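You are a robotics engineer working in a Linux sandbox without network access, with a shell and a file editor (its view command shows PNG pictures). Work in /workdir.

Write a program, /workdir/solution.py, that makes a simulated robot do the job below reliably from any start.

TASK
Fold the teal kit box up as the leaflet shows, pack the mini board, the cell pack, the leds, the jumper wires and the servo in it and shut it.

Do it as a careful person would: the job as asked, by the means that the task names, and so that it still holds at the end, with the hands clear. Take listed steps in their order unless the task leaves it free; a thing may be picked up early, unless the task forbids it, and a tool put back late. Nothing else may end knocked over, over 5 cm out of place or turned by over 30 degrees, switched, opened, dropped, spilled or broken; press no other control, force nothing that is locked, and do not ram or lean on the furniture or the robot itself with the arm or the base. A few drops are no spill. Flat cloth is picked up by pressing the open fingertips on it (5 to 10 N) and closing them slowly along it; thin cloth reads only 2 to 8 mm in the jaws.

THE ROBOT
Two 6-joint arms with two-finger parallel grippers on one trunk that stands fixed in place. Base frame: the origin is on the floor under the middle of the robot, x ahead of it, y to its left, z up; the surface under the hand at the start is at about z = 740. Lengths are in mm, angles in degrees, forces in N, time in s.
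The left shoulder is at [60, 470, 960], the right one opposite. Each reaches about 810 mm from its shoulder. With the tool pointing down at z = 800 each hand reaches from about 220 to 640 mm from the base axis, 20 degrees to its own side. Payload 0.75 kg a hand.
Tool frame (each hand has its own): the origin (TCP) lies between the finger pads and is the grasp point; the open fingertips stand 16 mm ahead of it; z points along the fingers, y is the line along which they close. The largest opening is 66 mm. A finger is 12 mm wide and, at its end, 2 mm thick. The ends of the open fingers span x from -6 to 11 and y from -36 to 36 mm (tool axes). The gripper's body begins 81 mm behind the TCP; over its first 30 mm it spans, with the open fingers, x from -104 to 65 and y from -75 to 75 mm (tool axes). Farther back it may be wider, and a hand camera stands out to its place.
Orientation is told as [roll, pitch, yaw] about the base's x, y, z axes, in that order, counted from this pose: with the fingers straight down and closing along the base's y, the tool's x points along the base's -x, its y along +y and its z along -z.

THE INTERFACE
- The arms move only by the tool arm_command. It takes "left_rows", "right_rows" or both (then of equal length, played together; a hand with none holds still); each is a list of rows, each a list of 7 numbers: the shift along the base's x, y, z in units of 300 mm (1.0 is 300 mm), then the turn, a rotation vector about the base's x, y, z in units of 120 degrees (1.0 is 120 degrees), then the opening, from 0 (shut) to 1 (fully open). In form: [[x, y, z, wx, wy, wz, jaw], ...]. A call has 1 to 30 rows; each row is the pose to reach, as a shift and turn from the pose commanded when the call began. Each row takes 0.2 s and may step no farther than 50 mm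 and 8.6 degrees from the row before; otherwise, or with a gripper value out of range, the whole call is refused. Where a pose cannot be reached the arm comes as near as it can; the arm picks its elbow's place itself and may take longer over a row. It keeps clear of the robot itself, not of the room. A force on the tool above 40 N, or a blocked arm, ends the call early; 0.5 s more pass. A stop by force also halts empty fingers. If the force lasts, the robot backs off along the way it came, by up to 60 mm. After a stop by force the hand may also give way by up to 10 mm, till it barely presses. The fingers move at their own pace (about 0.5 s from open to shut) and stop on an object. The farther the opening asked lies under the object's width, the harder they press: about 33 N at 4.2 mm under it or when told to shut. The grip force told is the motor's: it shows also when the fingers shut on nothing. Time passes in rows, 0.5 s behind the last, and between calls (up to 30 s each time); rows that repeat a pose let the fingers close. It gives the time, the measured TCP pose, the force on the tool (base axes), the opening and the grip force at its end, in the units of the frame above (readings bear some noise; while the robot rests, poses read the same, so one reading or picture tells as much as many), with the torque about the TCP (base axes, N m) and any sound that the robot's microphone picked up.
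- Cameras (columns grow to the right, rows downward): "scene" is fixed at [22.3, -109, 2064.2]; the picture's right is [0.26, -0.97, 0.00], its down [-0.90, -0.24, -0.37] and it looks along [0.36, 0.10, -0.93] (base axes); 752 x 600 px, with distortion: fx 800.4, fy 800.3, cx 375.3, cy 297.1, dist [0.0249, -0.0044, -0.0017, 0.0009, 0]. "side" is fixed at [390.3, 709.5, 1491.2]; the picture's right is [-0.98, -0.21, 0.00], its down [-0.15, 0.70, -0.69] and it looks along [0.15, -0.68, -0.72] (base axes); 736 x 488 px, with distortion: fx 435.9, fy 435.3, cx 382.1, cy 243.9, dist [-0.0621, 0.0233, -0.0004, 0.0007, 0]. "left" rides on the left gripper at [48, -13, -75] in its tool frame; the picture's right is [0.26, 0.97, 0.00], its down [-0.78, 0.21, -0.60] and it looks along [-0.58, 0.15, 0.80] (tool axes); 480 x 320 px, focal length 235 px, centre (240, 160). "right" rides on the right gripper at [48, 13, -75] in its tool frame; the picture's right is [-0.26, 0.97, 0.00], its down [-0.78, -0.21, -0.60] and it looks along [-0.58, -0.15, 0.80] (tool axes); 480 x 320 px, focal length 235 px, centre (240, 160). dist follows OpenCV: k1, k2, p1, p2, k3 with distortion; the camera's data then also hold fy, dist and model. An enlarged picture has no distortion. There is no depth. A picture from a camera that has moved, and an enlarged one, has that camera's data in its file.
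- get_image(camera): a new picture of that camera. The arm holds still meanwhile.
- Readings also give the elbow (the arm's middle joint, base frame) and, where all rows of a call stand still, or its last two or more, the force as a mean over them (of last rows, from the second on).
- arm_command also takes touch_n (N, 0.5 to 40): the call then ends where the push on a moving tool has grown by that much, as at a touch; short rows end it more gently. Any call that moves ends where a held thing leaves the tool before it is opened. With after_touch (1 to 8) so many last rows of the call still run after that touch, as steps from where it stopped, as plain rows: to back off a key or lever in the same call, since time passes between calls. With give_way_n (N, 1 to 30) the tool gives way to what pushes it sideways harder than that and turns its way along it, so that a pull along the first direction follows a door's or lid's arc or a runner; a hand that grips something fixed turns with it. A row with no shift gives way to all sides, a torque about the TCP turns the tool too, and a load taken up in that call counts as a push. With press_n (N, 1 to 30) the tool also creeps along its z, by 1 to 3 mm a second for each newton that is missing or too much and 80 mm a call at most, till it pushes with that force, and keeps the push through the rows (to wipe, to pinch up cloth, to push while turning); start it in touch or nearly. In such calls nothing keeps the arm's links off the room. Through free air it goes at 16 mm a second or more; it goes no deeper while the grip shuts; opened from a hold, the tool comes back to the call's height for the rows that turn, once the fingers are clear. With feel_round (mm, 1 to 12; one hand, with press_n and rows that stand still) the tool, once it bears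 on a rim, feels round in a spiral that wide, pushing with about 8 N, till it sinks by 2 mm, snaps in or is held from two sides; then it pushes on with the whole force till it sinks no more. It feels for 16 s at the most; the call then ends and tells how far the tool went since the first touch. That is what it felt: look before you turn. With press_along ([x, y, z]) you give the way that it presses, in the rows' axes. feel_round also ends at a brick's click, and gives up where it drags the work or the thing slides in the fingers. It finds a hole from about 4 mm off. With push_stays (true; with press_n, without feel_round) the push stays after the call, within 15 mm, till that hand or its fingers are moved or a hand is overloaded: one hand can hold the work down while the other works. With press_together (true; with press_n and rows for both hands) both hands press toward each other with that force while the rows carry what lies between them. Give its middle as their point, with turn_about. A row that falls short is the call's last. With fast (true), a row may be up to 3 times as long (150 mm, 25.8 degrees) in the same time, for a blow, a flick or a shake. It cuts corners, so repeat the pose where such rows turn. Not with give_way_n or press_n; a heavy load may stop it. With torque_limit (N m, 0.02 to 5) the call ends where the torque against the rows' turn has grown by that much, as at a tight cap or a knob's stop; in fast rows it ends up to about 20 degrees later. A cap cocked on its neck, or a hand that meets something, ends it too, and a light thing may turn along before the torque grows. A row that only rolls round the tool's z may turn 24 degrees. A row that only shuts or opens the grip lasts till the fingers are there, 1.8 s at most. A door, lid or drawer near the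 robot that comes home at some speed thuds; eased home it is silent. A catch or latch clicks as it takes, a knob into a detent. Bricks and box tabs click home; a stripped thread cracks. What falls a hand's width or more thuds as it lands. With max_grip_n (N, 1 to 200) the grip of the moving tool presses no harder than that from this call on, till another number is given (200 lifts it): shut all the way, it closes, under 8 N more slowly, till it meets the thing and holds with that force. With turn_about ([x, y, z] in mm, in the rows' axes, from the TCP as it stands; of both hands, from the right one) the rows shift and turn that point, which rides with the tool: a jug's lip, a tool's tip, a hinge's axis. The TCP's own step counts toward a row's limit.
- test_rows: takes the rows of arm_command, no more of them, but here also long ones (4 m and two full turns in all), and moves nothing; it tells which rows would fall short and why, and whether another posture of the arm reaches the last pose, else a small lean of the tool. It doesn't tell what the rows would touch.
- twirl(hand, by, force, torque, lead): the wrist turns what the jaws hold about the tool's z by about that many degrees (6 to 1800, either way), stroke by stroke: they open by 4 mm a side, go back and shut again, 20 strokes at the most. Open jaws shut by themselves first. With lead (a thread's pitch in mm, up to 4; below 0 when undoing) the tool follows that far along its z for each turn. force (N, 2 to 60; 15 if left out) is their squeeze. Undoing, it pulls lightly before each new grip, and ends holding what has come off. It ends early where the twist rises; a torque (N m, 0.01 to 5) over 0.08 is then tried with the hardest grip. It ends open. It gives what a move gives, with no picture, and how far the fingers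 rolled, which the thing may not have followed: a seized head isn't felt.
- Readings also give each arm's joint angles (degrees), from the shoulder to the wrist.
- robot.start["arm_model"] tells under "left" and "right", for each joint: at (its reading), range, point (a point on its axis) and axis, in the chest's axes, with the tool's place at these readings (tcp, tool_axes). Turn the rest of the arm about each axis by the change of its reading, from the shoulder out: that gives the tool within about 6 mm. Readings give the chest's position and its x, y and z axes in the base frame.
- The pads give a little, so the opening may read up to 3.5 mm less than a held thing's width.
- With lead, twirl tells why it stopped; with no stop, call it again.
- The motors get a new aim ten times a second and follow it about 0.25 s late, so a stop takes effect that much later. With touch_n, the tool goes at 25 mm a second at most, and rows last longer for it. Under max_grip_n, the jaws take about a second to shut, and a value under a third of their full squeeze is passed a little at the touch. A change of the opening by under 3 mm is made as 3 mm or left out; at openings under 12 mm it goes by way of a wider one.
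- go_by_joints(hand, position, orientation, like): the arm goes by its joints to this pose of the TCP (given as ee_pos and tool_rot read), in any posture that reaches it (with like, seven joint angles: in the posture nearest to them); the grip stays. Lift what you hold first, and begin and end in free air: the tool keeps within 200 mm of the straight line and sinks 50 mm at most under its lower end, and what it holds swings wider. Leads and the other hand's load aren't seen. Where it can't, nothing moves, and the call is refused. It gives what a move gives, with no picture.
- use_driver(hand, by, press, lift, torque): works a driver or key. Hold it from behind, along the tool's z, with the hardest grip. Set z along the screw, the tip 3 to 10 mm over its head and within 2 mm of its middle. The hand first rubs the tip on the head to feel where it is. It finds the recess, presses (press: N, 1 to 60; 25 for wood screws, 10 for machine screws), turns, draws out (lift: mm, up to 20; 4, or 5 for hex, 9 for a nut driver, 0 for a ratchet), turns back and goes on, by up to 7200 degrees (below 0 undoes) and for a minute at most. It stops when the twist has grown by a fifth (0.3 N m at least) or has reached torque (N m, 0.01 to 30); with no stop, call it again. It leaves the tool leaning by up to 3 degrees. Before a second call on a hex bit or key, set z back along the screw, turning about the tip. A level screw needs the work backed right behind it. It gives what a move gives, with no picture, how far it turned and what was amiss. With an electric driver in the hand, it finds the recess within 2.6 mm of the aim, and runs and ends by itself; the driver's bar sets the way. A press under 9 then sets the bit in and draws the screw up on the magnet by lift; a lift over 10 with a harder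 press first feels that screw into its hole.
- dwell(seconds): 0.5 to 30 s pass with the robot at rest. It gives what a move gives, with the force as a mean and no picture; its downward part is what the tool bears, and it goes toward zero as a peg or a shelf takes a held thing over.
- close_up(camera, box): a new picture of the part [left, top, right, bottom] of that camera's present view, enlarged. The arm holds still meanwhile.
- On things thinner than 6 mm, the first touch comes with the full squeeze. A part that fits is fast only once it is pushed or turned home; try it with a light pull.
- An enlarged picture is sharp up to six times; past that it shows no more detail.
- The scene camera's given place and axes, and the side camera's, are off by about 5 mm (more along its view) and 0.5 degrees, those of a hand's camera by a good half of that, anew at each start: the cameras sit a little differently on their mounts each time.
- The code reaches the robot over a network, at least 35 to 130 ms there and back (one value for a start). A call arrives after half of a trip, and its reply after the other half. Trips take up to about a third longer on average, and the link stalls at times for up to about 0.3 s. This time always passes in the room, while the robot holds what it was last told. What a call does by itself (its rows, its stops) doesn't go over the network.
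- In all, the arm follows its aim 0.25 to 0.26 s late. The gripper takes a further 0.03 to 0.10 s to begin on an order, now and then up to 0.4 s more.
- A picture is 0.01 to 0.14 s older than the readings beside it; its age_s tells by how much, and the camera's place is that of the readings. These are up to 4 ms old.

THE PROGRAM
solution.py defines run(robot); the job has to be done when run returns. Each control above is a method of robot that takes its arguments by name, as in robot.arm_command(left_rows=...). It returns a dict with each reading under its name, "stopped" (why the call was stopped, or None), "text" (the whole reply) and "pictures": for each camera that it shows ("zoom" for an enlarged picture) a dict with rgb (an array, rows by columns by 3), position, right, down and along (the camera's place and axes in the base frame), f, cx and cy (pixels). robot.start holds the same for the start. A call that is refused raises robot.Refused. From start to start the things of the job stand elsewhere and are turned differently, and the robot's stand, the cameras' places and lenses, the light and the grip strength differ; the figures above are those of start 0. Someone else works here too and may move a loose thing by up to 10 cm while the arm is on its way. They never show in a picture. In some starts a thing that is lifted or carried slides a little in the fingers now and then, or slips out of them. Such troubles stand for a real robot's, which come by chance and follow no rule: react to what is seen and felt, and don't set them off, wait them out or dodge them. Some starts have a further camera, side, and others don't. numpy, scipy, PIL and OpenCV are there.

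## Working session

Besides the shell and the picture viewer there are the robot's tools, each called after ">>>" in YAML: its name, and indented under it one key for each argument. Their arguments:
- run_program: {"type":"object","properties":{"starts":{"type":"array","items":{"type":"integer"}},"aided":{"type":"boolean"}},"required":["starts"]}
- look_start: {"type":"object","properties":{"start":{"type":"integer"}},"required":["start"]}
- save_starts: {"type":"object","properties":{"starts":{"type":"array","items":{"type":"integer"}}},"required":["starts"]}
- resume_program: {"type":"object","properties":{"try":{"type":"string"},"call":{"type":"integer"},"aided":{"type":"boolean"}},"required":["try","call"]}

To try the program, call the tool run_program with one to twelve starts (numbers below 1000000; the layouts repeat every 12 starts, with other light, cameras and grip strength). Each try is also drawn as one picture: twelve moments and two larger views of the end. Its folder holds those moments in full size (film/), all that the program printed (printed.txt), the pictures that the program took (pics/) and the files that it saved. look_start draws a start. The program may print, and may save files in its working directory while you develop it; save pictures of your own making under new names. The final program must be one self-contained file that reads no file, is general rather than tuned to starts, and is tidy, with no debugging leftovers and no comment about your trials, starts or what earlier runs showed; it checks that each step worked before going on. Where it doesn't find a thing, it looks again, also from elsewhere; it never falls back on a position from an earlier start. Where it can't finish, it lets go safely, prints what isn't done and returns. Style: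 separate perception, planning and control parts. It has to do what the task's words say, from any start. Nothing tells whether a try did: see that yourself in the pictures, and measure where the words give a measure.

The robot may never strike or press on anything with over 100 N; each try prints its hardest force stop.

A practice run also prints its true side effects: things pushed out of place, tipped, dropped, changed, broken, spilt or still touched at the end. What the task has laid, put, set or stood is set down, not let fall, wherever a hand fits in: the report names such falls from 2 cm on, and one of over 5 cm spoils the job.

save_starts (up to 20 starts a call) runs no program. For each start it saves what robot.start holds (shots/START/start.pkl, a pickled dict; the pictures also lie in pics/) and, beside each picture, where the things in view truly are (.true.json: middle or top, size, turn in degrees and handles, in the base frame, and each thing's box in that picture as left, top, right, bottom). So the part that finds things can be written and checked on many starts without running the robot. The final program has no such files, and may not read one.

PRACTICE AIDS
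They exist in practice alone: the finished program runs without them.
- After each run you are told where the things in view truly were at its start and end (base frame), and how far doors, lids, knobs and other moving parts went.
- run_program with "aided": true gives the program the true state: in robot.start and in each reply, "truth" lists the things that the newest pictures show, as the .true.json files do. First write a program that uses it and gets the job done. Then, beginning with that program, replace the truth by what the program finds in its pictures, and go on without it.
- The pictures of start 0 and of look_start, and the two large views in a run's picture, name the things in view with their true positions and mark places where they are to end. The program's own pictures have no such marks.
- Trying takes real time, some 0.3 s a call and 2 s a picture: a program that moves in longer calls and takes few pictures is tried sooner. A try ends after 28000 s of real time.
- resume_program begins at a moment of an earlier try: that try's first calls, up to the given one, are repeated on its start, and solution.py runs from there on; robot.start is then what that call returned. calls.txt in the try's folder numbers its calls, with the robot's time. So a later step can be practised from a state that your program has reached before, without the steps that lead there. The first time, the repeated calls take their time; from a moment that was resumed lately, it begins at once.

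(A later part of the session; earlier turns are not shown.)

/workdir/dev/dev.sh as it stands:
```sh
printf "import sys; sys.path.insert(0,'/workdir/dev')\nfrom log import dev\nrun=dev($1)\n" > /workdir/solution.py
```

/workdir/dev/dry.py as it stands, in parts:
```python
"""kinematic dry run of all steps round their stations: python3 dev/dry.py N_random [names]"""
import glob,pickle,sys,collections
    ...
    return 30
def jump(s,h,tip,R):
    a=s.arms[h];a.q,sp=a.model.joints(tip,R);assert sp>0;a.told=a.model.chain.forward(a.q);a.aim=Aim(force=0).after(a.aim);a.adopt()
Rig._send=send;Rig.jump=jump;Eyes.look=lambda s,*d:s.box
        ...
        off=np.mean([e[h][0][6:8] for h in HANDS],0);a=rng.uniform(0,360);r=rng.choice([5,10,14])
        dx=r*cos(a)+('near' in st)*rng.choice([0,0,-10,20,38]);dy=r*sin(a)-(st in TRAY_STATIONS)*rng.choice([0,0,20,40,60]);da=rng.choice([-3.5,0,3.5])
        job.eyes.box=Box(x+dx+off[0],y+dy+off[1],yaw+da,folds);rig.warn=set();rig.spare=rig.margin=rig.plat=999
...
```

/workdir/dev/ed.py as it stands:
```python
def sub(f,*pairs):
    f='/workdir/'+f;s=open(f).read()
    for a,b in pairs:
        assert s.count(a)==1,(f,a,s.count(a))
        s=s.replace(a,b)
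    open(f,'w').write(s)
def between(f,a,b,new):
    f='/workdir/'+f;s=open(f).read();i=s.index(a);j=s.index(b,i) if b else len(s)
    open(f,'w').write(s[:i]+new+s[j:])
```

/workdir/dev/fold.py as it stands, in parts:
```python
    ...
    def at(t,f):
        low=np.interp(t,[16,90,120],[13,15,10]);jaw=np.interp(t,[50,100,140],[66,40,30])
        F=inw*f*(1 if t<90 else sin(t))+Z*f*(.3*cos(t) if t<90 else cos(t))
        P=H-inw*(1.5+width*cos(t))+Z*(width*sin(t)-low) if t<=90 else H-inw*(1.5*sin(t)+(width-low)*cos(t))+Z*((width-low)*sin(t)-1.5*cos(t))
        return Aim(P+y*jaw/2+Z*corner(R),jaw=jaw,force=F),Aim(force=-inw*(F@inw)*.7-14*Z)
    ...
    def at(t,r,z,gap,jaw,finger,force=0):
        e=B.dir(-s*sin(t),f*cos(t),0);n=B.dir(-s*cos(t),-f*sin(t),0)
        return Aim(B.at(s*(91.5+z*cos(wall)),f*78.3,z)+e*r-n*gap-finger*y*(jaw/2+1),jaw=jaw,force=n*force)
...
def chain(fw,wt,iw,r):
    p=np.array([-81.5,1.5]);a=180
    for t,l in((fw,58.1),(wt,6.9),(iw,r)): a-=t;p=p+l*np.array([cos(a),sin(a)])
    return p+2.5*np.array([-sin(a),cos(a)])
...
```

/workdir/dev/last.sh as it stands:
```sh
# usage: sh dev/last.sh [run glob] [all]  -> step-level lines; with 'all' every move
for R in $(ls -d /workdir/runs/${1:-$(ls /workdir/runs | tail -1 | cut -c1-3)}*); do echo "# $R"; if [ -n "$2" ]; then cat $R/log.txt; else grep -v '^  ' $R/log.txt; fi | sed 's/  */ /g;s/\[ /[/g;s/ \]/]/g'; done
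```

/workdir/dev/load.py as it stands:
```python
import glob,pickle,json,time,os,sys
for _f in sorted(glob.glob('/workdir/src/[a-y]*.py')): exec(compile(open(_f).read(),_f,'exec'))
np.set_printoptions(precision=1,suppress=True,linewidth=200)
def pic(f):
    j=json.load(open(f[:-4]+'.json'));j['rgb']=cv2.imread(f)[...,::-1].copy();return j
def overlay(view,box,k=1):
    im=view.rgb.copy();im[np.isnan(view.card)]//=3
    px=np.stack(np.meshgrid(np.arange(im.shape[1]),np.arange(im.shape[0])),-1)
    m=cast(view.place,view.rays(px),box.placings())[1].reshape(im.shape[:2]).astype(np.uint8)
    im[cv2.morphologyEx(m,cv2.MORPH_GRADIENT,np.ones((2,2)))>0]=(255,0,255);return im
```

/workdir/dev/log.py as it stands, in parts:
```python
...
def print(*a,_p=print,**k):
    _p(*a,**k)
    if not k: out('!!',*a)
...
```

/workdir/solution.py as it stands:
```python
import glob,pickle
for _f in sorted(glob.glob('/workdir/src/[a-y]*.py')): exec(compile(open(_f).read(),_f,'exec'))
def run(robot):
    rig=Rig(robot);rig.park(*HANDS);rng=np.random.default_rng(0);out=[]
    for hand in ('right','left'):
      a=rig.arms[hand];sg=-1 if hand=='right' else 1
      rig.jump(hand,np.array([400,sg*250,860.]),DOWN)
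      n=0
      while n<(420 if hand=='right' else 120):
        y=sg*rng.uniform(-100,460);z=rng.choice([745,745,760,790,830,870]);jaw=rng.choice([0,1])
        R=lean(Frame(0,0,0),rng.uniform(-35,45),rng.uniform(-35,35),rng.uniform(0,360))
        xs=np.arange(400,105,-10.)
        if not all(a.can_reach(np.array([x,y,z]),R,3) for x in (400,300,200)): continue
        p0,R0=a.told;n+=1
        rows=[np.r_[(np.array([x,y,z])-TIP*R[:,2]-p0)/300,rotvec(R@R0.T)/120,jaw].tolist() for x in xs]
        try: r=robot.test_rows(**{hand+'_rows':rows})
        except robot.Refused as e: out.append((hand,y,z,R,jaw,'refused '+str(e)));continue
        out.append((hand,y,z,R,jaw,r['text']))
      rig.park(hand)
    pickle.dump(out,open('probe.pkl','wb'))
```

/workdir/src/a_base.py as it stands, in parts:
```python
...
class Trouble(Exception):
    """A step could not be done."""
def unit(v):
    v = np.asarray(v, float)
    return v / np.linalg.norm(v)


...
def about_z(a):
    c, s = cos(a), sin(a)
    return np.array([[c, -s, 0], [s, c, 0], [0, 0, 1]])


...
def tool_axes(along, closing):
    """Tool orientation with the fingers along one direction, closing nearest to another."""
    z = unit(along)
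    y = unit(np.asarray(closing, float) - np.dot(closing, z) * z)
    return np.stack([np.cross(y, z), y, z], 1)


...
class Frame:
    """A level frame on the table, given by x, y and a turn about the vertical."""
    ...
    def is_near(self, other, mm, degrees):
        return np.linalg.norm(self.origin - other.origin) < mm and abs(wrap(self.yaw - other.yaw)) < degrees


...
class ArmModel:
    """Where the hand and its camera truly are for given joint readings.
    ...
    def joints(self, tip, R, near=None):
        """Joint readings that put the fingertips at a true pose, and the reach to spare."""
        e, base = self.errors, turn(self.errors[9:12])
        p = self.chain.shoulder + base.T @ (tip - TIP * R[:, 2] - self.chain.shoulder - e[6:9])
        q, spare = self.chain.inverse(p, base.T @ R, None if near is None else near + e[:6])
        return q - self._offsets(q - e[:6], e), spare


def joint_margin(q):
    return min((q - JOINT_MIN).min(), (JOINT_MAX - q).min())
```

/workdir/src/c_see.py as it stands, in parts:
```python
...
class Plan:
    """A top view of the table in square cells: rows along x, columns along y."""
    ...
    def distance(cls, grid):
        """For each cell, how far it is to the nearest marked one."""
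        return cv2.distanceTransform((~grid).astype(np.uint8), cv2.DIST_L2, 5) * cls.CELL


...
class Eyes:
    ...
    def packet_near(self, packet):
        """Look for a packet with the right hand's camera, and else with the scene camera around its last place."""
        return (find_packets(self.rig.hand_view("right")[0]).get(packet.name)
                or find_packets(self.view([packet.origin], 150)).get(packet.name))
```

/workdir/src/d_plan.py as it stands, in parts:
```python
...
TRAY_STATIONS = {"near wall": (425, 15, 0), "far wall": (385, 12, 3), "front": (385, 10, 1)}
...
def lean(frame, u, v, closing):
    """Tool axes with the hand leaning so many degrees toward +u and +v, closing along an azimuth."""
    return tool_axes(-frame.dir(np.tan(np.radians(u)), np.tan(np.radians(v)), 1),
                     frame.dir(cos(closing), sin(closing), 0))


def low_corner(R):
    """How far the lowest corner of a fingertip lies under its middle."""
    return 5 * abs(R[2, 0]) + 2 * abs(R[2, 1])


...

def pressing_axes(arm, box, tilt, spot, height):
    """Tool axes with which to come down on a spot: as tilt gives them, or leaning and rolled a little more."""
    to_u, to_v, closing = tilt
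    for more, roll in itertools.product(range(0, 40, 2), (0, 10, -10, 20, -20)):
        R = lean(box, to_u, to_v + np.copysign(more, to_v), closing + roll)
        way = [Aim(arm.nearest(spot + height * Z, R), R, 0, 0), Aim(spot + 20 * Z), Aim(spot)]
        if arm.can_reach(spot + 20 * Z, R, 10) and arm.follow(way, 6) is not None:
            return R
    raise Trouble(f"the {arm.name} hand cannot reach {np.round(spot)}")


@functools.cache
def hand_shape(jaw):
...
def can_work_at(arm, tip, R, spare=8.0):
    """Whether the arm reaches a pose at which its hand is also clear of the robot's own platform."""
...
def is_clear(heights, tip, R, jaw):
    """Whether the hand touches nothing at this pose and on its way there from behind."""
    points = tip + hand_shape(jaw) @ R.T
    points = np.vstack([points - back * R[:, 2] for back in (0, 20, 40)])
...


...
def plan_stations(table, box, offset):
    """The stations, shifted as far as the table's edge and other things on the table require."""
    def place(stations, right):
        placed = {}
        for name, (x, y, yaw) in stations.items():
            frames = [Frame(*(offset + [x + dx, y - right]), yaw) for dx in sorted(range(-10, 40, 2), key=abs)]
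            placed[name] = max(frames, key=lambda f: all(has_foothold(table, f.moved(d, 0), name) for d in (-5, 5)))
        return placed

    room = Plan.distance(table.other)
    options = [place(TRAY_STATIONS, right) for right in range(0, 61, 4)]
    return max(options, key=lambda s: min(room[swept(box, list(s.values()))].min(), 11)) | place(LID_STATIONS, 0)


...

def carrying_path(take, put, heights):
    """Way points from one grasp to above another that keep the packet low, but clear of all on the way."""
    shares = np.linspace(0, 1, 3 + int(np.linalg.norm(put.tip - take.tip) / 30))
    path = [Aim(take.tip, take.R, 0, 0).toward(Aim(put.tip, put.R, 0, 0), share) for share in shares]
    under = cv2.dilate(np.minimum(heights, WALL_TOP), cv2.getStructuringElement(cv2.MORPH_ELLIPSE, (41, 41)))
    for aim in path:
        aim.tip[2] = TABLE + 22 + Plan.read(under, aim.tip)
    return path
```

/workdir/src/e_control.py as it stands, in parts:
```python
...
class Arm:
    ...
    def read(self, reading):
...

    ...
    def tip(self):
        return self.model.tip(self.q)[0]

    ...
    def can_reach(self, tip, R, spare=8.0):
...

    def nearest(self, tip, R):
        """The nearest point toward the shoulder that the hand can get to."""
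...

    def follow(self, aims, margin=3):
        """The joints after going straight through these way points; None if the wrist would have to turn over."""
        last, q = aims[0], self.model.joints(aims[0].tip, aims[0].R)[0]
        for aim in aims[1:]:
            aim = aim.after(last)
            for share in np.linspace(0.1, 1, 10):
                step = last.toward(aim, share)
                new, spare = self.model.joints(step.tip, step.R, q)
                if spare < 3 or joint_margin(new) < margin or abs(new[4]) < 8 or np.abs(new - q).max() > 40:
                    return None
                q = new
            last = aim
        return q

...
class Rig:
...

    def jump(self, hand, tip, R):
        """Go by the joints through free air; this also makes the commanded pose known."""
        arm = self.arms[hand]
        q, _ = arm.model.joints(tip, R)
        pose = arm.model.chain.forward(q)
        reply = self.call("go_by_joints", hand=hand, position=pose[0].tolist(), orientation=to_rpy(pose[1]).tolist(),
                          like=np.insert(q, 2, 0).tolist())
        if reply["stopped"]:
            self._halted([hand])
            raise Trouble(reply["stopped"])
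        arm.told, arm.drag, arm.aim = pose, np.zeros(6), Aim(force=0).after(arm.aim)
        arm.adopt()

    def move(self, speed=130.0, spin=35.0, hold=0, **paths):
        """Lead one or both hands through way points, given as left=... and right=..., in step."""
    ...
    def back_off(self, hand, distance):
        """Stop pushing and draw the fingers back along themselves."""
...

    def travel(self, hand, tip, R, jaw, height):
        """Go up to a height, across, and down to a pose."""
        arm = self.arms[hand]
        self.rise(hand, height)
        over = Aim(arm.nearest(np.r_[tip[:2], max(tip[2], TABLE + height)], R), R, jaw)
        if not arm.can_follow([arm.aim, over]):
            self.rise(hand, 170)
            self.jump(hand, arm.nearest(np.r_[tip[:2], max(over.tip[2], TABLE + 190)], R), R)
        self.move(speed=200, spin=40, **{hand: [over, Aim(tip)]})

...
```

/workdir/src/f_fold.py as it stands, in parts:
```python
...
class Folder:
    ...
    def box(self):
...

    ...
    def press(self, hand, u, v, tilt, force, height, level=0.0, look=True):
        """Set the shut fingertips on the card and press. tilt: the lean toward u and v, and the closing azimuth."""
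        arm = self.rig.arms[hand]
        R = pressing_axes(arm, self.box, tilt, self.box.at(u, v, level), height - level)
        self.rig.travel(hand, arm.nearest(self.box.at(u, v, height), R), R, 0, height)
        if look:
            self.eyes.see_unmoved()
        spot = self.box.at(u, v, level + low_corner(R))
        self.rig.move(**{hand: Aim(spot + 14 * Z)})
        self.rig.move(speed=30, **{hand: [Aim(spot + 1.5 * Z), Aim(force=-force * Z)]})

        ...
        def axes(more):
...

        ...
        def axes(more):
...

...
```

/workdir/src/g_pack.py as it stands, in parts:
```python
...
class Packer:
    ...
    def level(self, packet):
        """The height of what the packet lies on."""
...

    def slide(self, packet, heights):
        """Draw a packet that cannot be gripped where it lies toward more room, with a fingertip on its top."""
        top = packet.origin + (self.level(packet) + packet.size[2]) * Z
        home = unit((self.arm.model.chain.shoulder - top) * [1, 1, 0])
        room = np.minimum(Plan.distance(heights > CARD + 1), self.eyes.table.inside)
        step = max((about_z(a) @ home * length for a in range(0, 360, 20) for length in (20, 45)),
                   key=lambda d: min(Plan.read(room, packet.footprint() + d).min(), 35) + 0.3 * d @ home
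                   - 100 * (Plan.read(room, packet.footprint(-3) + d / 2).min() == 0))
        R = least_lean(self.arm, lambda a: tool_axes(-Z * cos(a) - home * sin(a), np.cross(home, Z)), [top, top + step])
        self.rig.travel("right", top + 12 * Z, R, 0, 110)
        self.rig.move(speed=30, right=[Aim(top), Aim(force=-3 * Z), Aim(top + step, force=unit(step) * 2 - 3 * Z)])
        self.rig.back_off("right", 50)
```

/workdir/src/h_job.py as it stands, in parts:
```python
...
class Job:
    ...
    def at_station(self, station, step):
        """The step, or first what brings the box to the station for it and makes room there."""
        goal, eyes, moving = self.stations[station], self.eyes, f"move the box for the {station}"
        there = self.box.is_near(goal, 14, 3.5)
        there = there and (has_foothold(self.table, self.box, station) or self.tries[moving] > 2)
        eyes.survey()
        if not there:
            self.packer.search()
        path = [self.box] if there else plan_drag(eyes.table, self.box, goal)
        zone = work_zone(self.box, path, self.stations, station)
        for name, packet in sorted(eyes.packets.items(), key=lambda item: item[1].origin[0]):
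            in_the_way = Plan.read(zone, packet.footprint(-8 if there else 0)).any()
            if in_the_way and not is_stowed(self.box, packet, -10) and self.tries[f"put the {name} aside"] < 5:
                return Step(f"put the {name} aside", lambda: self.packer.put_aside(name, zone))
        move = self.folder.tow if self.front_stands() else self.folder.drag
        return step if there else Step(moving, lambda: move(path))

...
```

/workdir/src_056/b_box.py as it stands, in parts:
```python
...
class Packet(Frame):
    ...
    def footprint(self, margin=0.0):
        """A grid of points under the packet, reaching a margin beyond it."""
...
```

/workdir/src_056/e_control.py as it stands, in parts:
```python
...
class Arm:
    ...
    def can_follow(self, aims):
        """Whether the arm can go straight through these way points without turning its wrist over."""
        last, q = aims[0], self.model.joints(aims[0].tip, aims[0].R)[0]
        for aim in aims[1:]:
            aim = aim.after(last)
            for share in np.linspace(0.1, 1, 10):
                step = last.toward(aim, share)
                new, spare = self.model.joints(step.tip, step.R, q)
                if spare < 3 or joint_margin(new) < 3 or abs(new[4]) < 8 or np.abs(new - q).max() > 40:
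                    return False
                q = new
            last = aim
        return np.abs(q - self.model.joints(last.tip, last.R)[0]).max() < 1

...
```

```bash
cd /workdir; cat > /tmp/t.py <<'E'
import sys; sys.path.insert(0,'/workdir/dev')
from load import *
def show(hand,b,u,v,tilt,h):
    m=ArmModel(hand);print(hand,b.origin,u,v,tilt)
    for roll in (-40,-20,0,20,40):
        R=lean(b,tilt[0],tilt[1],tilt[2]+roll);q=None;o=f'{roll}'
        for z in (h,0):
            q,sp=m.joints(b.at(u,v,z),R,q);o+=f'  {q.round()} {sp:.0f}'
        print(o)
show('left',Box(465,19,0),32,-46,(0,32,90),85)
show('left',Box(434,-34,0),32,-46,(0,32,90),85)
show('right',Box(390,-27,3),-32,46,(0,-32,-90),85)
show('left',Box(385,-40,1),0,-103,(0,38,180),130)
show('right',Box(435,-135,0),45,206,(0,-35,90),85)
show('right',Box(395,-135,0),-45,206,(0,-35,270),85)
E
python3 /tmp/t.py
```

```text
left [465.  19. 740.] 32 -46 (0, 32, 90)
-40  [ 41.  58.  43.  28.  59. -14.] 23  [ 41.  66.  44.  30.  52. -19.] 24
-20  [41. 58. 43. 28. 59.  8.] 23  [41. 66. 44. 30. 52.  3.] 24
0  [41. 58. 43. 28. 59. 31.] 23  [41. 66. 44. 30. 52. 26.] 24
20  [41. 58. 43. 28. 59. 54.] 23  [41. 66. 44. 30. 52. 49.] 24
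40  [41. 58. 43. 28. 59. 76.] 23  [41. 66. 44. 30. 52. 71.] 24
left [434. -34. 740.] 32 -46 (0, 32, 90)
-40  [47. 65. 31. 24. 63. -5.] 9  [47. 72. 31. 26. 55. -9.] 9
-20  [47. 65. 31. 24. 63. 17.] 9  [47. 72. 31. 26. 55. 13.] 9
0  [47. 65. 31. 24. 63. 40.] 9  [47. 72. 31. 26. 55. 36.] 9
20  [47. 65. 31. 24. 63. 63.] 9  [47. 72. 31. 26. 55. 59.] 9
40  [47. 65. 31. 24. 63. 85.] 9  [47. 72. 31. 26. 55. 80.] 9
right [390. -27. 740.] -32 46 (0, -32, -90)
-40  [  51.   36.   86.   35.   38. -111.] 124  [  51.   46.   86.   44.   30. -123.] 125
-20  [  51.   36.   86.   35.   38. -133.] 124  [  51.   46.   86.   44.   30. -144.] 125
0  [  51.   36.   86.   35.   38. -156.] 124  [  51.   46.   86.   44.   30. -167.] 125
20  [  51.   36.   86. -145.  -38.    1.] 124  [  51.   46.   86. -136.  -30.  -11.] 125
40  [ 51.  36.  86.  35.  38. 159.] 124  [ 51.  46.  86.  44.  30. 148.] 125
left [385. -40. 740.] 0 -103 (0, 38, 180)
-40  [ 56.  56.  42.  25.  52. 103.] 21  [56. 67. 44. 32. 40. 94.] 24
-20  [ 56.  56.  42.  25.  52. 121.] 21  [ 56.  67.  44.  32.  40. 112.] 24
0  [ 56.  56.  42.  25.  52. 137.] 21  [ 56.  67.  44.  32.  40. 128.] 24
20  [ 56.  56.  42.  25.  52. 153.] 21  [ 56.  67.  44.  32.  40. 144.] 24
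40  [ 56.  56.  42.  25.  52. 170.] 21  [ 56.  67.  44.  32.  40. 161.] 24
right [ 435. -135.  740.] 45 206 (0, -35, 90)
-40  [45. 63. 35. 28. 59. 81.] 13  [45. 71. 35. 31. 52. 76.] 12
-20  [45. 63. 35. 28. 59. 59.] 13  [45. 71. 35. 31. 52. 54.] 12
0  [45. 63. 35. 28. 59. 35.] 13  [45. 71. 35. 31. 52. 30.] 12
20  [45. 63. 35. 28. 59. 11.] 13  [45. 71. 35. 31. 52.  6.] 12
40  [ 45.  63.  35.  28.  59. -11.] 13  [ 45.  71.  35.  31.  52. -15.] 12
right [ 395. -135.  740.] -45 206 (0, -35, 270)
-40  [  55.   42.   77.   33.   37. -102.] 96  [  55.   51.   77.   43.   29. -113.] 96
-20  [  55.   42.   77.   33.   37. -124.] 96  [  55.   51.   77.   43.   29. -134.] 96
0  [  55.   42.   77.   33.   37. -148.] 96  [  55.   51.   77.   43.   29. -158.] 96
20  [  55.   42.   77. -147.  -37.    8.] 96  [  55.   51.   77. -137.  -29.   -2.] 96
40  [ 55.  42.  77.  33.  37. 167.] 96  [ 55.  51.  77.  43.  29. 156.] 96
```

```bash
cd /workdir; python3 - <<'E'
import pickle
s=pickle.load(open('/workdir/shots/1/start.pkl','rb'))
print([j['range'] for j in s['arm_model']['left']['joints']] if 'joints' in s['arm_model']['left'] else s['arm_model']['left'])
E
cat > /tmp/e.py <<'E'
import sys; sys.path.insert(0,'/workdir/dev')
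from ed import *
sub('src/d_plan.py',('arm.follow(way, 6)','arm.follow(way)'))
sub('src/e_control.py',('def follow(self, aims, margin=3)','def follow(self, aims)'),('joint_margin(new) < margin','joint_margin(new) < 3'),
('def jump(self, hand, tip, R):','def jump(self, hand, tip, R, near=None):'),
('        q, _ = arm.model.joints(tip, R)\n        pose','        q, _ = arm.model.joints(tip, R, near)\n        pose'),
('''            self.jump(hand, arm.nearest(np.r_[tip[:2], max(over.tip[2], TABLE + 190)], R), R)
''','''            high = arm.nearest(np.r_[tip[:2], max(over.tip[2], TABLE + 190)], R)
            self.jump(hand, high, R, arm.model.joints(tip, R)[0])
'''))
sub('dev/dry.py',('def jump(s,h,tip,R):','def jump(s,h,tip,R,near=None):'),('a.model.joints(tip,R);assert sp>0','a.model.joints(tip,R,near);assert sp>0;joint_margin(a.q)<0 and s.warn.add("jumplimit")'))
E
python3 /tmp/e.py; python3 dev/dry.py 40 NW FAR NW2 FAR2 WT nwg; for r in runs/056*; do grep stations $r/log.txt | cut -c1-80; done
```

```text
{'at': [64.48, 38.71, 0.0, 54.38, 0.09, 88.42, 64.05], 'range': [[-175.0, 175.0], [-104.0, 70.0], [0.0, 0.0], [2.0, 178.0], [-175.0, 175.0], [-105.0, 126.0], [-175.0, 175.0]], 'point': [[60.0, 470.0, -48.0], [60.0, 470.0, 0.0], [60.0, 470.0, 0.0], [160.8, 258.8, 196.9], [246.9, 78.5, 186.1], [289.9, -11.6, 180.7], [288.6, -9.2, 76.0]], 'axis': [[0.0, 0.0, -1.0], [0.9024, 0.4308, 0.0], [0.0, 0.0, 0.0], [0.9024, 0.4308, 0.0], [-0.4302, 0.9011, 0.0538], [0.9024, 0.4309, -0.0015], [0.0127, -0.023, 0.9997]], 'slides': [False, False, False, False, False, False, False], 'tcp': [287.4, -7.0, -18.9], 'tool_axes': [[-0.9999, 0.0064, 0.012], [0.0067, 0.9997, 0.0229], [-0.0119, 0.023, -0.9997]]}
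NW min spare,margin,platform [ 19.   3. 186.] [ 36.   8. 229.] 9 [(43, -39, 3.5, 'left  press:23'), (43, -42, -3.5, 'left  press:23'), (30, -61, 0.0, 'left  press:23'), (-5, -73, -3.5, 'left  press:23'), (4, -53, -3.5, 'left  press:23'), (51, -66, -3.5, 'left  press:23')]
FAR min spare,margin,platform [ 12.   3. 213.] [ 18.   5. 233.] 5 [(10, -61, 0.0, 'left  fold_wall:183'), (-5, -73, -3.5, 'left  fold_wall:183'), (4, -53, -3.5, 'left  fold_wall:183'), (13, -66, -3.5, 'left  fold_wall:176'), (2, -65, -3.5, 'left  fold_wall:183')]
NW2 min spare,margin,platform [ 16.   4. 188.] [ 26.   7. 227.] 6 [(43, -42, -3.5, 'left  press:23'), (30, -61, 0.0, 'left  press:23'), (51, -66, -3.5, 'left  press:23'), (41, -64, 3.5, 'left  press:23'), (40, -65, -3.5, 'left  press:23'), (47, -36, -3.5, 'left  press:23')]
FAR2 min spare,margin,platform [ 13.   5. 229.] [ 22.   6. 245.] 5 [(10, -61, 0.0, 'left  fold_wall:183'), (-5, -73, -3.5, 'left  fold_wall:183'), (4, -53, -3.5, 'left  fold_wall:183'), (13, -66, -3.5, 'left  fold_wall:183'), (2, -65, -3.5, 'left  fold_wall:183')]
WT min spare,margin,platform [ 22.   4. 278.] [ 53.  11. 299.] 5 [(10, -61, 0.0, 'left  press:23'), (-5, -73, -3.5, 'left  press:23'), (13, -66, -3.5, 'left  press:23'), (3, -64, 3.5, 'left  press:23'), (2, -65, -3.5, 'left  press:23')]
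nwg min spare,margin,platform [ 26.   2. 162.] [ 47.   7. 205.] 10 [(43, 1, 3.5, 'right press:23'), (43, -2, -3.5, 'right press:23'), (47, 5, 3.5, 'right press:23'), (39, 14, -3.5, 'right press:23'), (42, 13, 0.0, 'right press:23'), (51, -6, -3.5, 'right press:23')]
stations [(417, 25), (383, 22), (383, 20), (393, -125), (393, -125)] cam [-0.3 -
stations [(421, 21), (381, 18), (381, 16), (391, -129), (391, -129)] cam [ 0.  -
stations [(420, -23), (380, -26), (380, -28), (390, -137), (390, -137)] cam [ 0.
stations [(420, 21), (380, 18), (380, 16), (392, -129), (390, -129)] cam [-0.2 -
stations [(415, 29), (375, 26), (375, 24), (393, -121), (385, -121)] cam [-0.8 -
stations [(415, 19), (375, 16), (375, 14), (389, -131), (385, -131)] cam [-0.1 -
stations [(427, 6), (387, 3), (387, 1), (397, -144), (397, -144)] cam [ 0.3 -0.1
stations [(436, 15), (396, 12), (396, 10), (410, -135), (406, -135)] cam [ 0.  -
stations [(418, 20), (378, 17), (378, 15), (388, -130), (388, -130)] cam [-0.2 -
stations [(410, 22), (370, 19), (370, 17), (390, -128), (380, -128)] cam [-0.1 -
```

```bash
cd /workdir; cat > /tmp/e.py <<'E'
import sys; sys.path.insert(0,'/workdir/dev')
from ed import *
between('src/d_plan.py','def pressing_axes(','@functools','''def plan_press(arm, box, spot, tilt, height):
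    """How to come down on a spot (u, v, z) of the box: as tilt says, else nearer, leaning more or rolled a little.

    Gives the spot and the tool's axes.
    """
    to_u, to_v, closing = tilt
    changes = itertools.product((0, 10, 20, 30), range(0, 30, 2), (0, -10, 10, -20, 20))
    for nearer, more, roll in sorted(changes, key=lambda c: c[0] + 2 * c[1] + abs(c[2])):
        R, (u, v, z) = lean(box, to_u, to_v + np.copysign(more, to_v), closing + roll), spot - nearer * X
        over, close, on = arm.nearest(box.at(u, v, height), R), box.at(u, v, z + 20), box.at(u, v, z)
        if arm.can_reach(close, R, 10) and arm.follow([Aim(over, R, 0, 0), Aim(close), Aim(on)]) is not None:
            return np.array([u, v, z]), R
    raise Trouble(f"the {arm.name} hand cannot reach {np.round(box.at(spot))}")


''')
sub('src/f_fold.py',('        R = pressing_axes(arm, self.box, tilt, self.box.at(u, v, level), height - level)\n','        (u, v, _), R = plan_press(arm, self.box, np.array([u, v, level]), tilt, height)\n'))
sub('src/d_plan.py',('''            frames = [Frame(*(offset + [x + dx, y - right]), yaw) for dx in sorted(range(-10, 40, 2), key=abs)]
''','''            x -= right / 2 * (name == "far wall")       # so that the left hand still reaches across
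            frames = [Frame(*(offset + [x + dx, y - right]), yaw) for dx in sorted(range(-8, 31, 2), key=abs)]
'''),('for right in range(0, 61, 4)','for right in range(0, 53, 4)'))
sub('dev/dry.py',('''dx=r*cos(a)+('near' in st)*rng.choice([0,0,-10,20,38]);dy=r*sin(a)-(st in TRAY_STATIONS)*rng.choice([0,0,20,40,60])''','''ri=rng.choice([0,0,20,40,52]);dx=r*cos(a)+('near' in st)*rng.choice([0,0,-8,20,30])-ri/2*(st=='far wall');dy=r*sin(a)-(st in TRAY_STATIONS)*ri'''))
E
python3 /tmp/e.py; python3 dev/dry.py 60 NW FAR NW2 FAR2 WT nwg
```

```text
NW min spare,margin,platform [ 18.   3. 188.] [ 25.   4. 224.] 2 [(43, -58, -3.5, 'left  press:23'), (32, -57, -3.5, 'left  press:23')]
FAR min spare,margin,platform [ 14.   4. 188.] [ 17.   5. 223.] 0 []
NW2 min spare,margin,platform [ 15.   3. 190.] [ 25.   6. 227.] 0 []
FAR2 min spare,margin,platform [ 14.   5. 206.] [ 20.   6. 235.] 0 []
WT min spare,margin,platform [ 23.   4. 279.] [ 40.   9. 296.] 0 []
nwg min spare,margin,platform [ 25.   3. 166.] [ 33.   4. 208.] 1 [(-18, -9, 3.5, 'left  fold_over:152')]
```

```bash
cd /workdir; cat > /tmp/t.py <<'E'
import sys; sys.path.insert(0,'/workdir/dev')
from load import *
m=ArmModel('left')
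for x in (377,395,410):
  b=Box(x,-144,3.5)
  for a in (16,24):
    R=lean(b,-11,a,180);q=None;print(x,a)
    for u,z in ((-112,0),(-112,40),(-40,45),(-30,8)):
        q,sp=m.joints(b.at(u,245,z),R,q);print('   ',q.round(),round(sp))
E
python3 /tmp/t.py
```

```text
377 16
    [ 65.  28. 120. 163. -14.  -3.] 253
    [ 65.  21. 120. 168. -21.  -9.] 253
    [ 55.  25. 112. 178. -24. -28.] 220
    [ 54.  31. 111. 178. -19. -30.] 216
377 24
    [ 63.  27. 126.  -6.   2. 164.] 278
    [ 63.  20. 126.  -1.   8. 160.] 278
    [ 53.  23. 118.  18.  14. 131.] 244
    [ 51.  30. 117.  31.  10. 118.] 238
395 16
    [ 63.  29. 118. -13.  15. 170.] 245
    [ 63.  22. 118.  -9.  21. 166.] 245
    [ 53.  26. 110.  -1.  25. 149.] 210
    [ 52.  32. 109.   0.  21. 147.] 205
395 24
    [ 61.  28. 124.  22.   3. 135.] 269
    [ 61.  21. 124.   6.   9. 150.] 270
    [ 51.  24. 115.  20.  16. 128.] 232
    [ 49.  31. 114.  31.  12. 116.] 227
410 16
    [ 61.  29. 117. -10.  15. 165.] 238
    [ 61.  23. 116.  -7.  22. 162.] 238
    [ 51.  27. 107.   1.  26. 146.] 201
    [ 50.  33. 106.   2.  22. 144.] 196
410 24
    [ 58.  28. 122.  28.   4. 126.] 262
    [ 58.  22. 122.  11.  10. 144.] 262
    [ 49.  26. 113.  21.  17. 126.] 223
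    [ 48.  32. 111.  30.  13. 115.] 217
```

```bash
cd /workdir; cat > /tmp/e.py <<'E'
import sys; sys.path.insert(0,'/workdir/dev')
from ed import *
sub('src/h_job.py',('''        there = self.box.is_near(goal, 14, 3.5)
''','''        slack = 0.5 if self.tries[step.name] >= 2 and self.tries[moving] < 4 else 1
        there = self.box.is_near(goal, 14 * slack, 3.5 * slack)
'''))
between('src/g_pack.py','    def slide(self',None,'''    def slide(self, packet, heights):
        """Move a packet that cannot be gripped where it lies, with a fingertip on its top."""
        top, step, R = plan_slide(self.arm, packet, self.level(packet), self.eyes.table, heights)
        self.rig.travel("right", top - 25 * R[:, 2], R, 0, 110)
        seen = self.eyes.packet_near(packet)
        if not seen or not seen.is_near(packet, 10, 181):
            raise Trouble(f"the {packet.name} is no longer where it was")
        top = top + seen.origin - packet.origin
        self.rig.move(speed=30, right=[Aim(top + 5 * Z), Aim(top), Aim(force=-4 * Z),
                                       Aim(top + step, force=unit(step) * 2 - 4 * Z)])
        self.rig.back_off("right", 50)
''')
sub('src/d_plan.py',('''def carrying_path(''','''def plan_slide(arm, packet, level, table, heights):
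    """How to slide a packet toward more room and easier reach: the fingertip's place, its step and the tool's axes."""
    room = np.minimum(Plan.distance(heights > CARD + 1), table.inside + 5)
    easy = arm.model.chain.shoulder + [340, 180, 0]

    def worth(step):
        nearer = np.linalg.norm((packet.origin - easy)[:2]) - np.linalg.norm((packet.origin + step - easy)[:2])
        blocked = any(Plan.read(room, packet.footprint(-4) + step * share).min() == 0 for share in (0.5, 1))
        return min(Plan.read(room, packet.footprint() + step).min(), 30) + 0.5 * nearer - 200 * blocked

    steps = [about_z(a) @ X * length for a in range(0, 360, 20) for length in (25, 60)]
    for step in sorted(steps, key=worth, reverse=True)[:6]:
        for tilt, toward, roll in itertools.product(range(0, 61, 10), range(0, 360, 45), (90, -90, 0, 180)):
            R = tool_axes(-Z * cos(tilt) - about_z(toward) @ X * sin(tilt), about_z(toward + roll) @ X)
            top = packet.origin + (level + packet.size[2] + low_corner(R)) * Z
            if (all(can_work_at(arm, p, R) and is_clear(heights, p, R, 0) for p in (top, top + step))
                    and arm.follow([Aim(top - 25 * R[:, 2], R, 0, 0), Aim(top), Aim(top + step)]) is not None):
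                return top, step, R
    raise Trouble(f"the {packet.name} is out of reach")


def carrying_path('''))
E
python3 /tmp/e.py; sh dev/dev.sh "'056_start161',329,stop='near wing'"
```

```text
(no output)
```

>>> resume_program:
  try: "056_start161"
  call: 329
  aided: true

```text
start 161: the program ran to its end; ended at 567 s after 50 calls; force stops 0; side effects: none; picture: runs/061_start161/film.png
truly, at the start (base frame, mm): teal kit box middle [485.0, 54.0, 741.0], turned -9.0 degrees; mini board middle [351.0, -267.0, 748.0], turned 45.0 degrees; teal kit box inside top [485.0, 56.0, 743.0], turned -9.0 degrees; cell pack middle [464.0, -201.0, 748.0], turned 157.0 degrees; leds middle [620.0, -282.0, 748.0], turned 96.0 degrees; jumper wires middle [468.0, -364.0, 748.0], turned 36.0 degrees; servo middle [512.0, -284.0, 749.0], turned -125.0 degrees; teal kit box left side middle [365.0, 72.0, 741.0], turned to 0.0 degrees (shut 90.0, open 0.0); teal kit box left front ear middle [349.0, -34.0, 741.0], turned to -0.0 degrees (shut 90.0, open 0.0); teal kit box left back ear middle [382.0, 179.0, 741.0], turned to 0.0 degrees (shut 90.0, open 0.0); teal kit box front wall middle [468.0, -55.0, 741.0], turned to -0.0 degrees (shut 90.0, open 0.0); teal kit box wall top middle [463.0, -87.0, 741.0], turned to -0.0 degrees (shut 90.0, open 0.0); teal kit box back wall middle [501.0, 164.0, 741.0], turned to -0.0 degrees (shut 90.0, open 0.0); teal kit box inner wall middle [458.0, -119.0, 741.0], turned to -0.0 degrees (shut 90.0, open 0.0); teal kit box left lid wing middle [409.0, 288.0, 741.0], turned to 0.0 degrees (shut 90.0, open 0.0); teal kit box right side middle [604.0, 36.0, 741.0], turned to -0.0 degrees (shut 90.0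, open 0.0)
truly, at the end (base frame, mm): teal kit box middle [390.0, 19.0, 741.0], turned 4.0 degrees; mini board middle [349.0, -268.0, 748.0], turned 0.0 degrees; teal kit box inside top [390.0, 20.0, 743.0], turned 4.0 degrees; cell pack middle [443.0, -267.0, 748.0], turned 90.0 degrees; leds middle [620.0, -282.0, 748.0], turned 96.0 degrees; jumper wires middle [468.0, -364.0, 748.0], turned 36.0 degrees; servo middle [512.0, -284.0, 749.0], turned -125.0 degrees; white keycap middle [397.0, 492.0, 746.0], turned -96.0 degrees; purple keycap middle [345.0, 442.0, 746.0], turned -92.0 degrees; blue keycap middle [397.0, 442.0, 746.0], turned -94.0 degrees; keypad case middle [445.0, 612.0, 757.0], turned -90.0 degrees; pink keycap middle [449.0, 492.0, 746.0], turned -89.0 degrees; orange keycap middle [345.0, 392.0, 746.0], turned -87.0 degrees; yellow keycap middle [449.0, 442.0, 746.0], turned -83.0 degrees; red keycap middle [397.0, 392.0, 746.0], turned -90.0 degrees; brass knob middle [515.0, 472.0, 748.0], turned -90.0 degrees
truly, parts that move: teal kit box left side turns from 90 (shut) to 0 (open) degrees: 0 at the start, 0 to 161.6 on the way, 89.2 at the end; teal kit box left front ear turns from 90 (shut) to 0 (open) degrees: -0 at the start, -78.8 to 170.1 on the way, 89.6 at the end; teal kit box left back ear turns from 90 (shut) to 0 (open) degrees: 0 at the start, -78.8 to 170 on the way, 89.1 at the end; teal kit box front wall turns from 90 (shut) to 0 (open) degrees: -0 at the start, -0.1 to 90.4 on the way, 89.5 at the end; teal kit box wall top turns from 90 (shut) to 0 (open) degrees: -0 at the start, -0.1 to 97.9 on the way, 90.1 at the end; teal kit box back wall turns from 90 (shut) to 0 (open) degrees: -0 at the start, -0.1 to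 0.3 on the way, 0.1 at the end; teal kit box inner wall turns from 90 (shut) to 0 (open) degrees: -0 at the start, -1.1 to 109.8 on the way, 89.2 at the end; teal kit box left lid wing turns from 90 (shut) to 0 (open) degrees: 0 at the start, 0 to 0.2 on the way, 0.2 at the end
```

```bash
cd /workdir; sh dev/last.sh "" all | cut -c1-150 | sed 's/STOP:.*/STOP/; s/pinch_inner_wall:/p/' | tail -n +8
```

```text
 341 fold_front:297 R -3,-186,74 e -3,-0,-3 F -3,-2,2 | WT=48 
 342 fold_front:305 R -0,-153,131 e 0,-1,-2 F 5,3,-2 | FW=40 
 343 fold_front:307 R -1,-138,69 e -1,3,-1 F -4,-3,3 | FW=46 IW=2 WT=52 
 344 fold_front:310 R -0,-111,71 e -0,2,-2 F -5,-4,2 | FW=62 WT=57 
 345 fold_front:310 R -1,-88,69 e -1,1,-2 F -3,-4,3 | FW=75 WT=61 
 346 fold_front:316 R 0,-65,61 e 0,0,-2 F -5,-9,5 w57.3 | nfe=93 FW=90 
 347 fold_front:316 R 0,-61,52 e 1,-1,-1 F -5,-8,5 | NW=88 IW=7 WT=81 
 348 fold_front:316 R 0,-61,42 e 1,-2,-1 F -4,-8,6 w49.1 | NW=90 IW=13 WT=94 
 349 fold_front:316 R 2,-63,32 e 2,-2,-2 F -2,-6,7 | IW=31 WT=98 
 351 fold_front:316 R 2,-69,20 e 2,-2,-3 F -1,-7,3 | box(390,20,0 y4 t0) nfe=90 IW=56 STOP
 353 p332 R 3,-71,20 e 3,-4,-0 F -5,-14,2 | IW=68 WT=93 STOP
 354 p332 R 3,-74,21 e 3,1,-0 F 5,2,-6 w21.1 | FW=89 IW=79 WT=86 
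 355 p332 R 2,-76,21 e 2,-0,0 F 2,-4,-6 w16.8 | NW=88 IW=92 WT=77 
 356 p332 R 3,-76,22 e 3,-1,0 F 6,-2,-2 w15.2 | IW=96 WT=75 
 357 p332 R 3,-76,22 e 3,-1,1 F 5,-2,-0 w15.2 | 
 358 p332 R 1,-77,23 e 1,1,1 F -3,-8,1 w15.2 | 
 359 p332 R -1,-75,17 e -1,0,-2 F 0,1,4 | IW=85 WT=82 
 360 p332 R -1,-76,18 e -1,2,-1 F 4,5,-3 w16.0 | IW=96 WT=75 
 361 p332 R 2,-71,23 e 2,-4,3 F -6,-13,6 w27.3 | FW=90 IW=82 
 362 p332 R 3,-77,22 e 3,-1,2 F 6,2,-2 w16.4 | IW=97 WT=73 
 363 p332 R 3,-77,23 e 3,-2,2 F 5,-1,-0 w12.1 | IW=106 WT=69 
 364 p332 R 3,-80,23 e 3,-4,2 F 5,-3,1 w9.4 | IW=110 
 365 p332 R 3,-79,23 e 3,-3,2 F 6,-3,1 w9.8 | 
 366 p332 R 3,-80,24 e 3,-1,2 F -3,-10,2 w8.6 | IW=104 WT=76 
 367 p332 R -3,-77,14 e -3,-2,-5 F -1,-0,1 | IW=102 
 368 p332 R -3,-80,15 e -3,-2,-4 F 2,5,-3 w8.6 | WT=79 
 369 fold_front:319 R -0,-78,81 e -0,-2,-4 F 1,-0,-2 | IW=100 
 370 press_wall_top:338 R -1,-79,62 e -1,-1,1 F -2,-1,25 | IW=90 WT=90 heard:click, click
 371 press_wall_top:340 R 0,-79,82 e 0,-1,-3 F 1,1,-3 | 
 372 take:100 L -1,43,3 e 0,0,-0 F -1,1,2 | 
 373 take:100 L -4,43,166 e -3,1,-4 F -0,1,-4 | 
 375 take:100 R -1,-78,166 e -1,-0,-4 F -0,1,-3 | 
377 look [383.6 29.5] 3.7 q0.79 err [-0.1 0.1 -0.3] NW=90 FAR=89 FW=90 WT=90 IW=60(89)
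== 379 move the box for the near wing (sim 566 real 35)
ERR Trouble('stop asked') take:73 < work:87 < go:94
```

```bash
cd /workdir; sh dev/dev.sh "'056_start161',377,stop='near wing'"
```

```text
(no output)
```

>>> resume_program:
  try: "056_start161"
  call: 377
  aided: true

```text
start 161: the program ran to its end; ended at 620 s after 38 calls; force stops 1, the hardest at 53 N; side effects: none; picture: runs/062_start161/film.png
truly, at the start (base frame, mm): teal kit box middle [485.0, 54.0, 741.0], turned -9.0 degrees; mini board middle [351.0, -267.0, 748.0], turned 45.0 degrees; teal kit box inside top [485.0, 56.0, 743.0], turned -9.0 degrees; cell pack middle [464.0, -201.0, 748.0], turned 157.0 degrees; leds middle [620.0, -282.0, 748.0], turned 96.0 degrees; jumper wires middle [468.0, -364.0, 748.0], turned 36.0 degrees; servo middle [512.0, -284.0, 749.0], turned -125.0 degrees; teal kit box left side middle [365.0, 72.0, 741.0], turned to 0.0 degrees (shut 90.0, open 0.0); teal kit box left front ear middle [349.0, -34.0, 741.0], turned to -0.0 degrees (shut 90.0, open 0.0); teal kit box left back ear middle [382.0, 179.0, 741.0], turned to 0.0 degrees (shut 90.0, open 0.0); teal kit box front wall middle [468.0, -55.0, 741.0], turned to -0.0 degrees (shut 90.0, open 0.0); teal kit box wall top middle [463.0, -87.0, 741.0], turned to -0.0 degrees (shut 90.0, open 0.0); teal kit box back wall middle [501.0, 164.0, 741.0], turned to -0.0 degrees (shut 90.0, open 0.0); teal kit box inner wall middle [458.0, -119.0, 741.0], turned to -0.0 degrees (shut 90.0, open 0.0); teal kit box left lid wing middle [409.0, 288.0, 741.0], turned to 0.0 degrees (shut 90.0, open 0.0); teal kit box right side middle [604.0, 36.0, 741.0], turned to -0.0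 degrees (shut 90.0, open 0.0)
truly, at the end (base frame, mm): teal kit box middle [391.0, 18.0, 741.0], turned 4.0 degrees; mini board middle [349.0, -268.0, 748.0], turned 0.0 degrees; teal kit box inside top [391.0, 19.0, 743.0], turned 4.0 degrees; cell pack middle [443.0, -267.0, 748.0], turned 90.0 degrees; leds middle [620.0, -282.0, 748.0], turned 96.0 degrees; jumper wires middle [468.0, -364.0, 748.0], turned 36.0 degrees; servo middle [512.0, -284.0, 749.0], turned -125.0 degrees; green keycap middle [345.0, 492.0, 746.0], turned -88.0 degrees; white keycap middle [397.0, 492.0, 746.0], turned -96.0 degrees; purple keycap middle [345.0, 442.0, 746.0], turned -92.0 degrees; blue keycap middle [397.0, 442.0, 746.0], turned -94.0 degrees; keypad case middle [445.0, 612.0, 757.0], turned -90.0 degrees; pink keycap middle [449.0, 492.0, 746.0], turned -89.0 degrees; orange keycap middle [345.0, 392.0, 746.0], turned -87.0 degrees; yellow keycap middle [449.0, 442.0, 746.0], turned -83.0 degrees; red keycap middle [397.0, 392.0, 746.0], turned -90.0 degrees
truly, parts that move: teal kit box left side turns from 90 (shut) to 0 (open) degrees: 0 at the start, 0 to 90.5 on the way, 89.3 at the end; teal kit box left front ear turns from 90 (shut) to 0 (open) degrees: -0 at the start, -0 to 95.6 on the way, 89.6 at the end; teal kit box left back ear turns from 90 (shut) to 0 (open) degrees: 0 at the start, 0 to 89.2 on the way, 89.1 at the end; teal kit box front wall turns from 90 (shut) to 0 (open) degrees: -0 at the start, -0 to 90.5 on the way, 89.5 at the end; teal kit box wall top turns from 90 (shut) to 0 (open) degrees: -0 at the start, -0 to 97.8 on the way, 90.5 at the end; teal kit box back wall turns from 90 (shut) to 0 (open) degrees: -0 at the start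, -0.1 to 0.2 on the way, 0.1 at the end; teal kit box inner wall turns from 90 (shut) to 0 (open) degrees: -0 at the start, -0 to 110.5 on the way, 88.8 at the end; teal kit box left lid wing turns from 90 (shut) to 0 (open) degrees: 0 at the start, 0 to 0 on the way, 0 at the end
```

```bash
cd /workdir; sh dev/last.sh "" all | cut -c1-150 | sed 's/STOP:.*/STOP/; s/pinch_inner_wall:/p/' | tail -n +8;  sh dev/dev.sh "'056_start159',81,stop='fold the near'"
```

```text
 389 fold_front:297 R -4,-185,75 e -4,1,-2 F -4,-2,2 | WT=56 
 390 fold_front:312 R -1,-75,65 e -1,2,-3 F 0,-2,-5 | FW=76 
 391 fold_front:316 R -0,-66,60 e -0,-1,-3 F 0,-5,-2 | nfe=92 ffe=90 FW=90 
 392 fold_front:316 R -0,-62,50 e 0,-2,-3 F -5,-9,4 | 
 393 fold_front:316 R -1,-63,38 e -0,-3,-5 F -4,-7,4 | IW=60 WT=60 
 394 fold_front:316 R -2,-65,28 e -1,-4,-6 F -4,-8,4 | IW=70 nfe=89 FW=88 WT=69 
 396 fold_front:316 R -0,-71,19 e 0,-4,-4 F -3,-6,2 | NW=88 IW=78 WT=78 STOP
 397 p332 R 1,-73,18 e 0,-6,-2 F -5,-13,0 | IW=82 nfe=92 FW=90 WT=81 
 398 p332 R 1,-78,18 e 1,-2,-3 F 5,3,-4 w15.6 | IW=101 WT=71 
 399 p332 R 1,-80,19 e 1,-4,-2 F 6,0,-4 w8.6 | IW=110 nfe=90 WT=70 
 400 p332 R 0,-80,19 e 1,-4,-2 F 6,-2,-2 w9.0 | 
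 401 p332 R 1,-79,20 e 1,-4,-1 F 6,-1,-3 w9.8 | 
 402 p332 R -1,-81,19 e -1,-2,-3 F -2,-8,-3 w8.6 | box(390,18,0 y4 t0) IW=106 WT=74 
 403 p332 R -1,-79,14 e -1,-4,-5 F 2,3,0 | IW=103 WT=76 
 404 p332 R -1,-81,14 e -1,-3,-5 F 5,8,-6 w8.6 | WT=78 
 405 fold_front:319 R 1,-79,83 e 1,-3,-2 F 2,0,-3 | IW=101 
 406 press_wall_top:338 R -1,-79,62 e -1,-1,1 F -0,2,30 | IW=89 WT=90 heard:click, click
 407 press_wall_top:340 R -1,-79,83 e -1,-1,-2 F -1,2,-3 | 
 408 take:100 L -3,40,3 e -0,-1,0 F -2,4,7 | 
 409 take:100 L -5,42,165 e -3,1,-5 F -0,0,-4 | 
 411 take:100 R 1,-80,167 e 1,-2,-3 F -0,1,-3 | 
413 look [384.6 28.5] 3.4 q0.79 err [-0.1 0.2 -0.6] NW=90 FAR=89 FW=90 WT=90 IW=60(89)
== 415 move the box for the near wing (sim 619 real 26)
ERR Trouble('stop asked') take:73 < work:87 < go:94
```

>>> resume_program:
  try: "056_start159"
  call: 81
  aided: true

```text
start 159: the program ran to its end; ended at 155 s after 53 calls; force stops 0; side effects: none; picture: runs/063_start159/film.png
truly, at the start (base frame, mm): teal kit box middle [418.0, -10.0, 741.0], turned 15.0 degrees; mini board middle [305.0, -261.0, 748.0], turned -114.0 degrees; teal kit box inside top [418.0, -8.0, 743.0], turned 15.0 degrees; cell pack middle [378.0, -361.0, 748.0], turned 47.0 degrees; leds middle [527.0, -285.0, 748.0], turned 68.0 degrees; jumper wires middle [276.0, -380.0, 748.0], turned -96.0 degrees; servo middle [467.0, -368.0, 749.0], turned 82.0 degrees; teal kit box left side middle [301.0, -40.0, 741.0], turned to 0.0 degrees (shut 90.0, open 0.0); teal kit box left back ear middle [275.0, 64.0, 741.0], turned to 0.0 degrees (shut 90.0, open 0.0); teal kit box back wall middle [390.0, 97.0, 741.0], turned to -0.0 degrees (shut 90.0, open 0.0); teal kit box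 left front ear middle [329.0, -144.0, 741.0], turned to -0.0 degrees (shut 90.0, open 0.0); teal kit box front wall middle [446.0, -117.0, 741.0], turned to -0.0 degrees (shut 90.0, open 0.0); teal kit box wall top middle [454.0, -149.0, 741.0], turned to -0.0 degrees (shut 90.0, open 0.0); teal kit box right side middle [535.0, 20.0, 741.0], turned to -0.0 degrees (shut 90.0, open 0.0); teal kit box left lid wing middle [257.0, 175.0, 741.0], turned to 0.0 degrees (shut 90.0, open 0.0); teal kit box lid middle [364.0, 199.0, 741.0], turned to 0.0 degrees (shut 90.0, open 0.0)
truly, at the end (base frame, mm): 
truly, parts that move: teal kit box left side turns from 90 (shut) to 0 (open) degrees: 0 at the start, 0 to 0 on the way, 0 at the end; teal kit box left back ear turns from 90 (shut) to 0 (open) degrees: 0 at the start, 0 to 0 on the way, 0 at the end; teal kit box back wall turns from 90 (shut) to 0 (open) degrees: -0 at the start, -0 to -0 on the way, -0 at the end; teal kit box left front ear turns from 90 (shut) to 0 (open) degrees: -0 at the start, -0 to 0.1 on the way, 0.1 at the end; teal kit box front wall turns from 90 (shut) to 0 (open) degrees: -0 at the start, -0 to -0 on the way, 0 at the end; teal kit box wall top turns from 90 (shut) to 0 (open) degrees: -0 at the start, -0.1 to -0 on the way, -0 at the end; teal kit box right side turns from 90 (shut) to 0 (open) degrees: -0 at the start, -0 to -0 on the way, 0 at the end; teal kit box left lid wing turns from 90 (shut) to 0 (open) degrees: 0 at the start, 0 to 0.1 on the way, 0.1 at the end
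```

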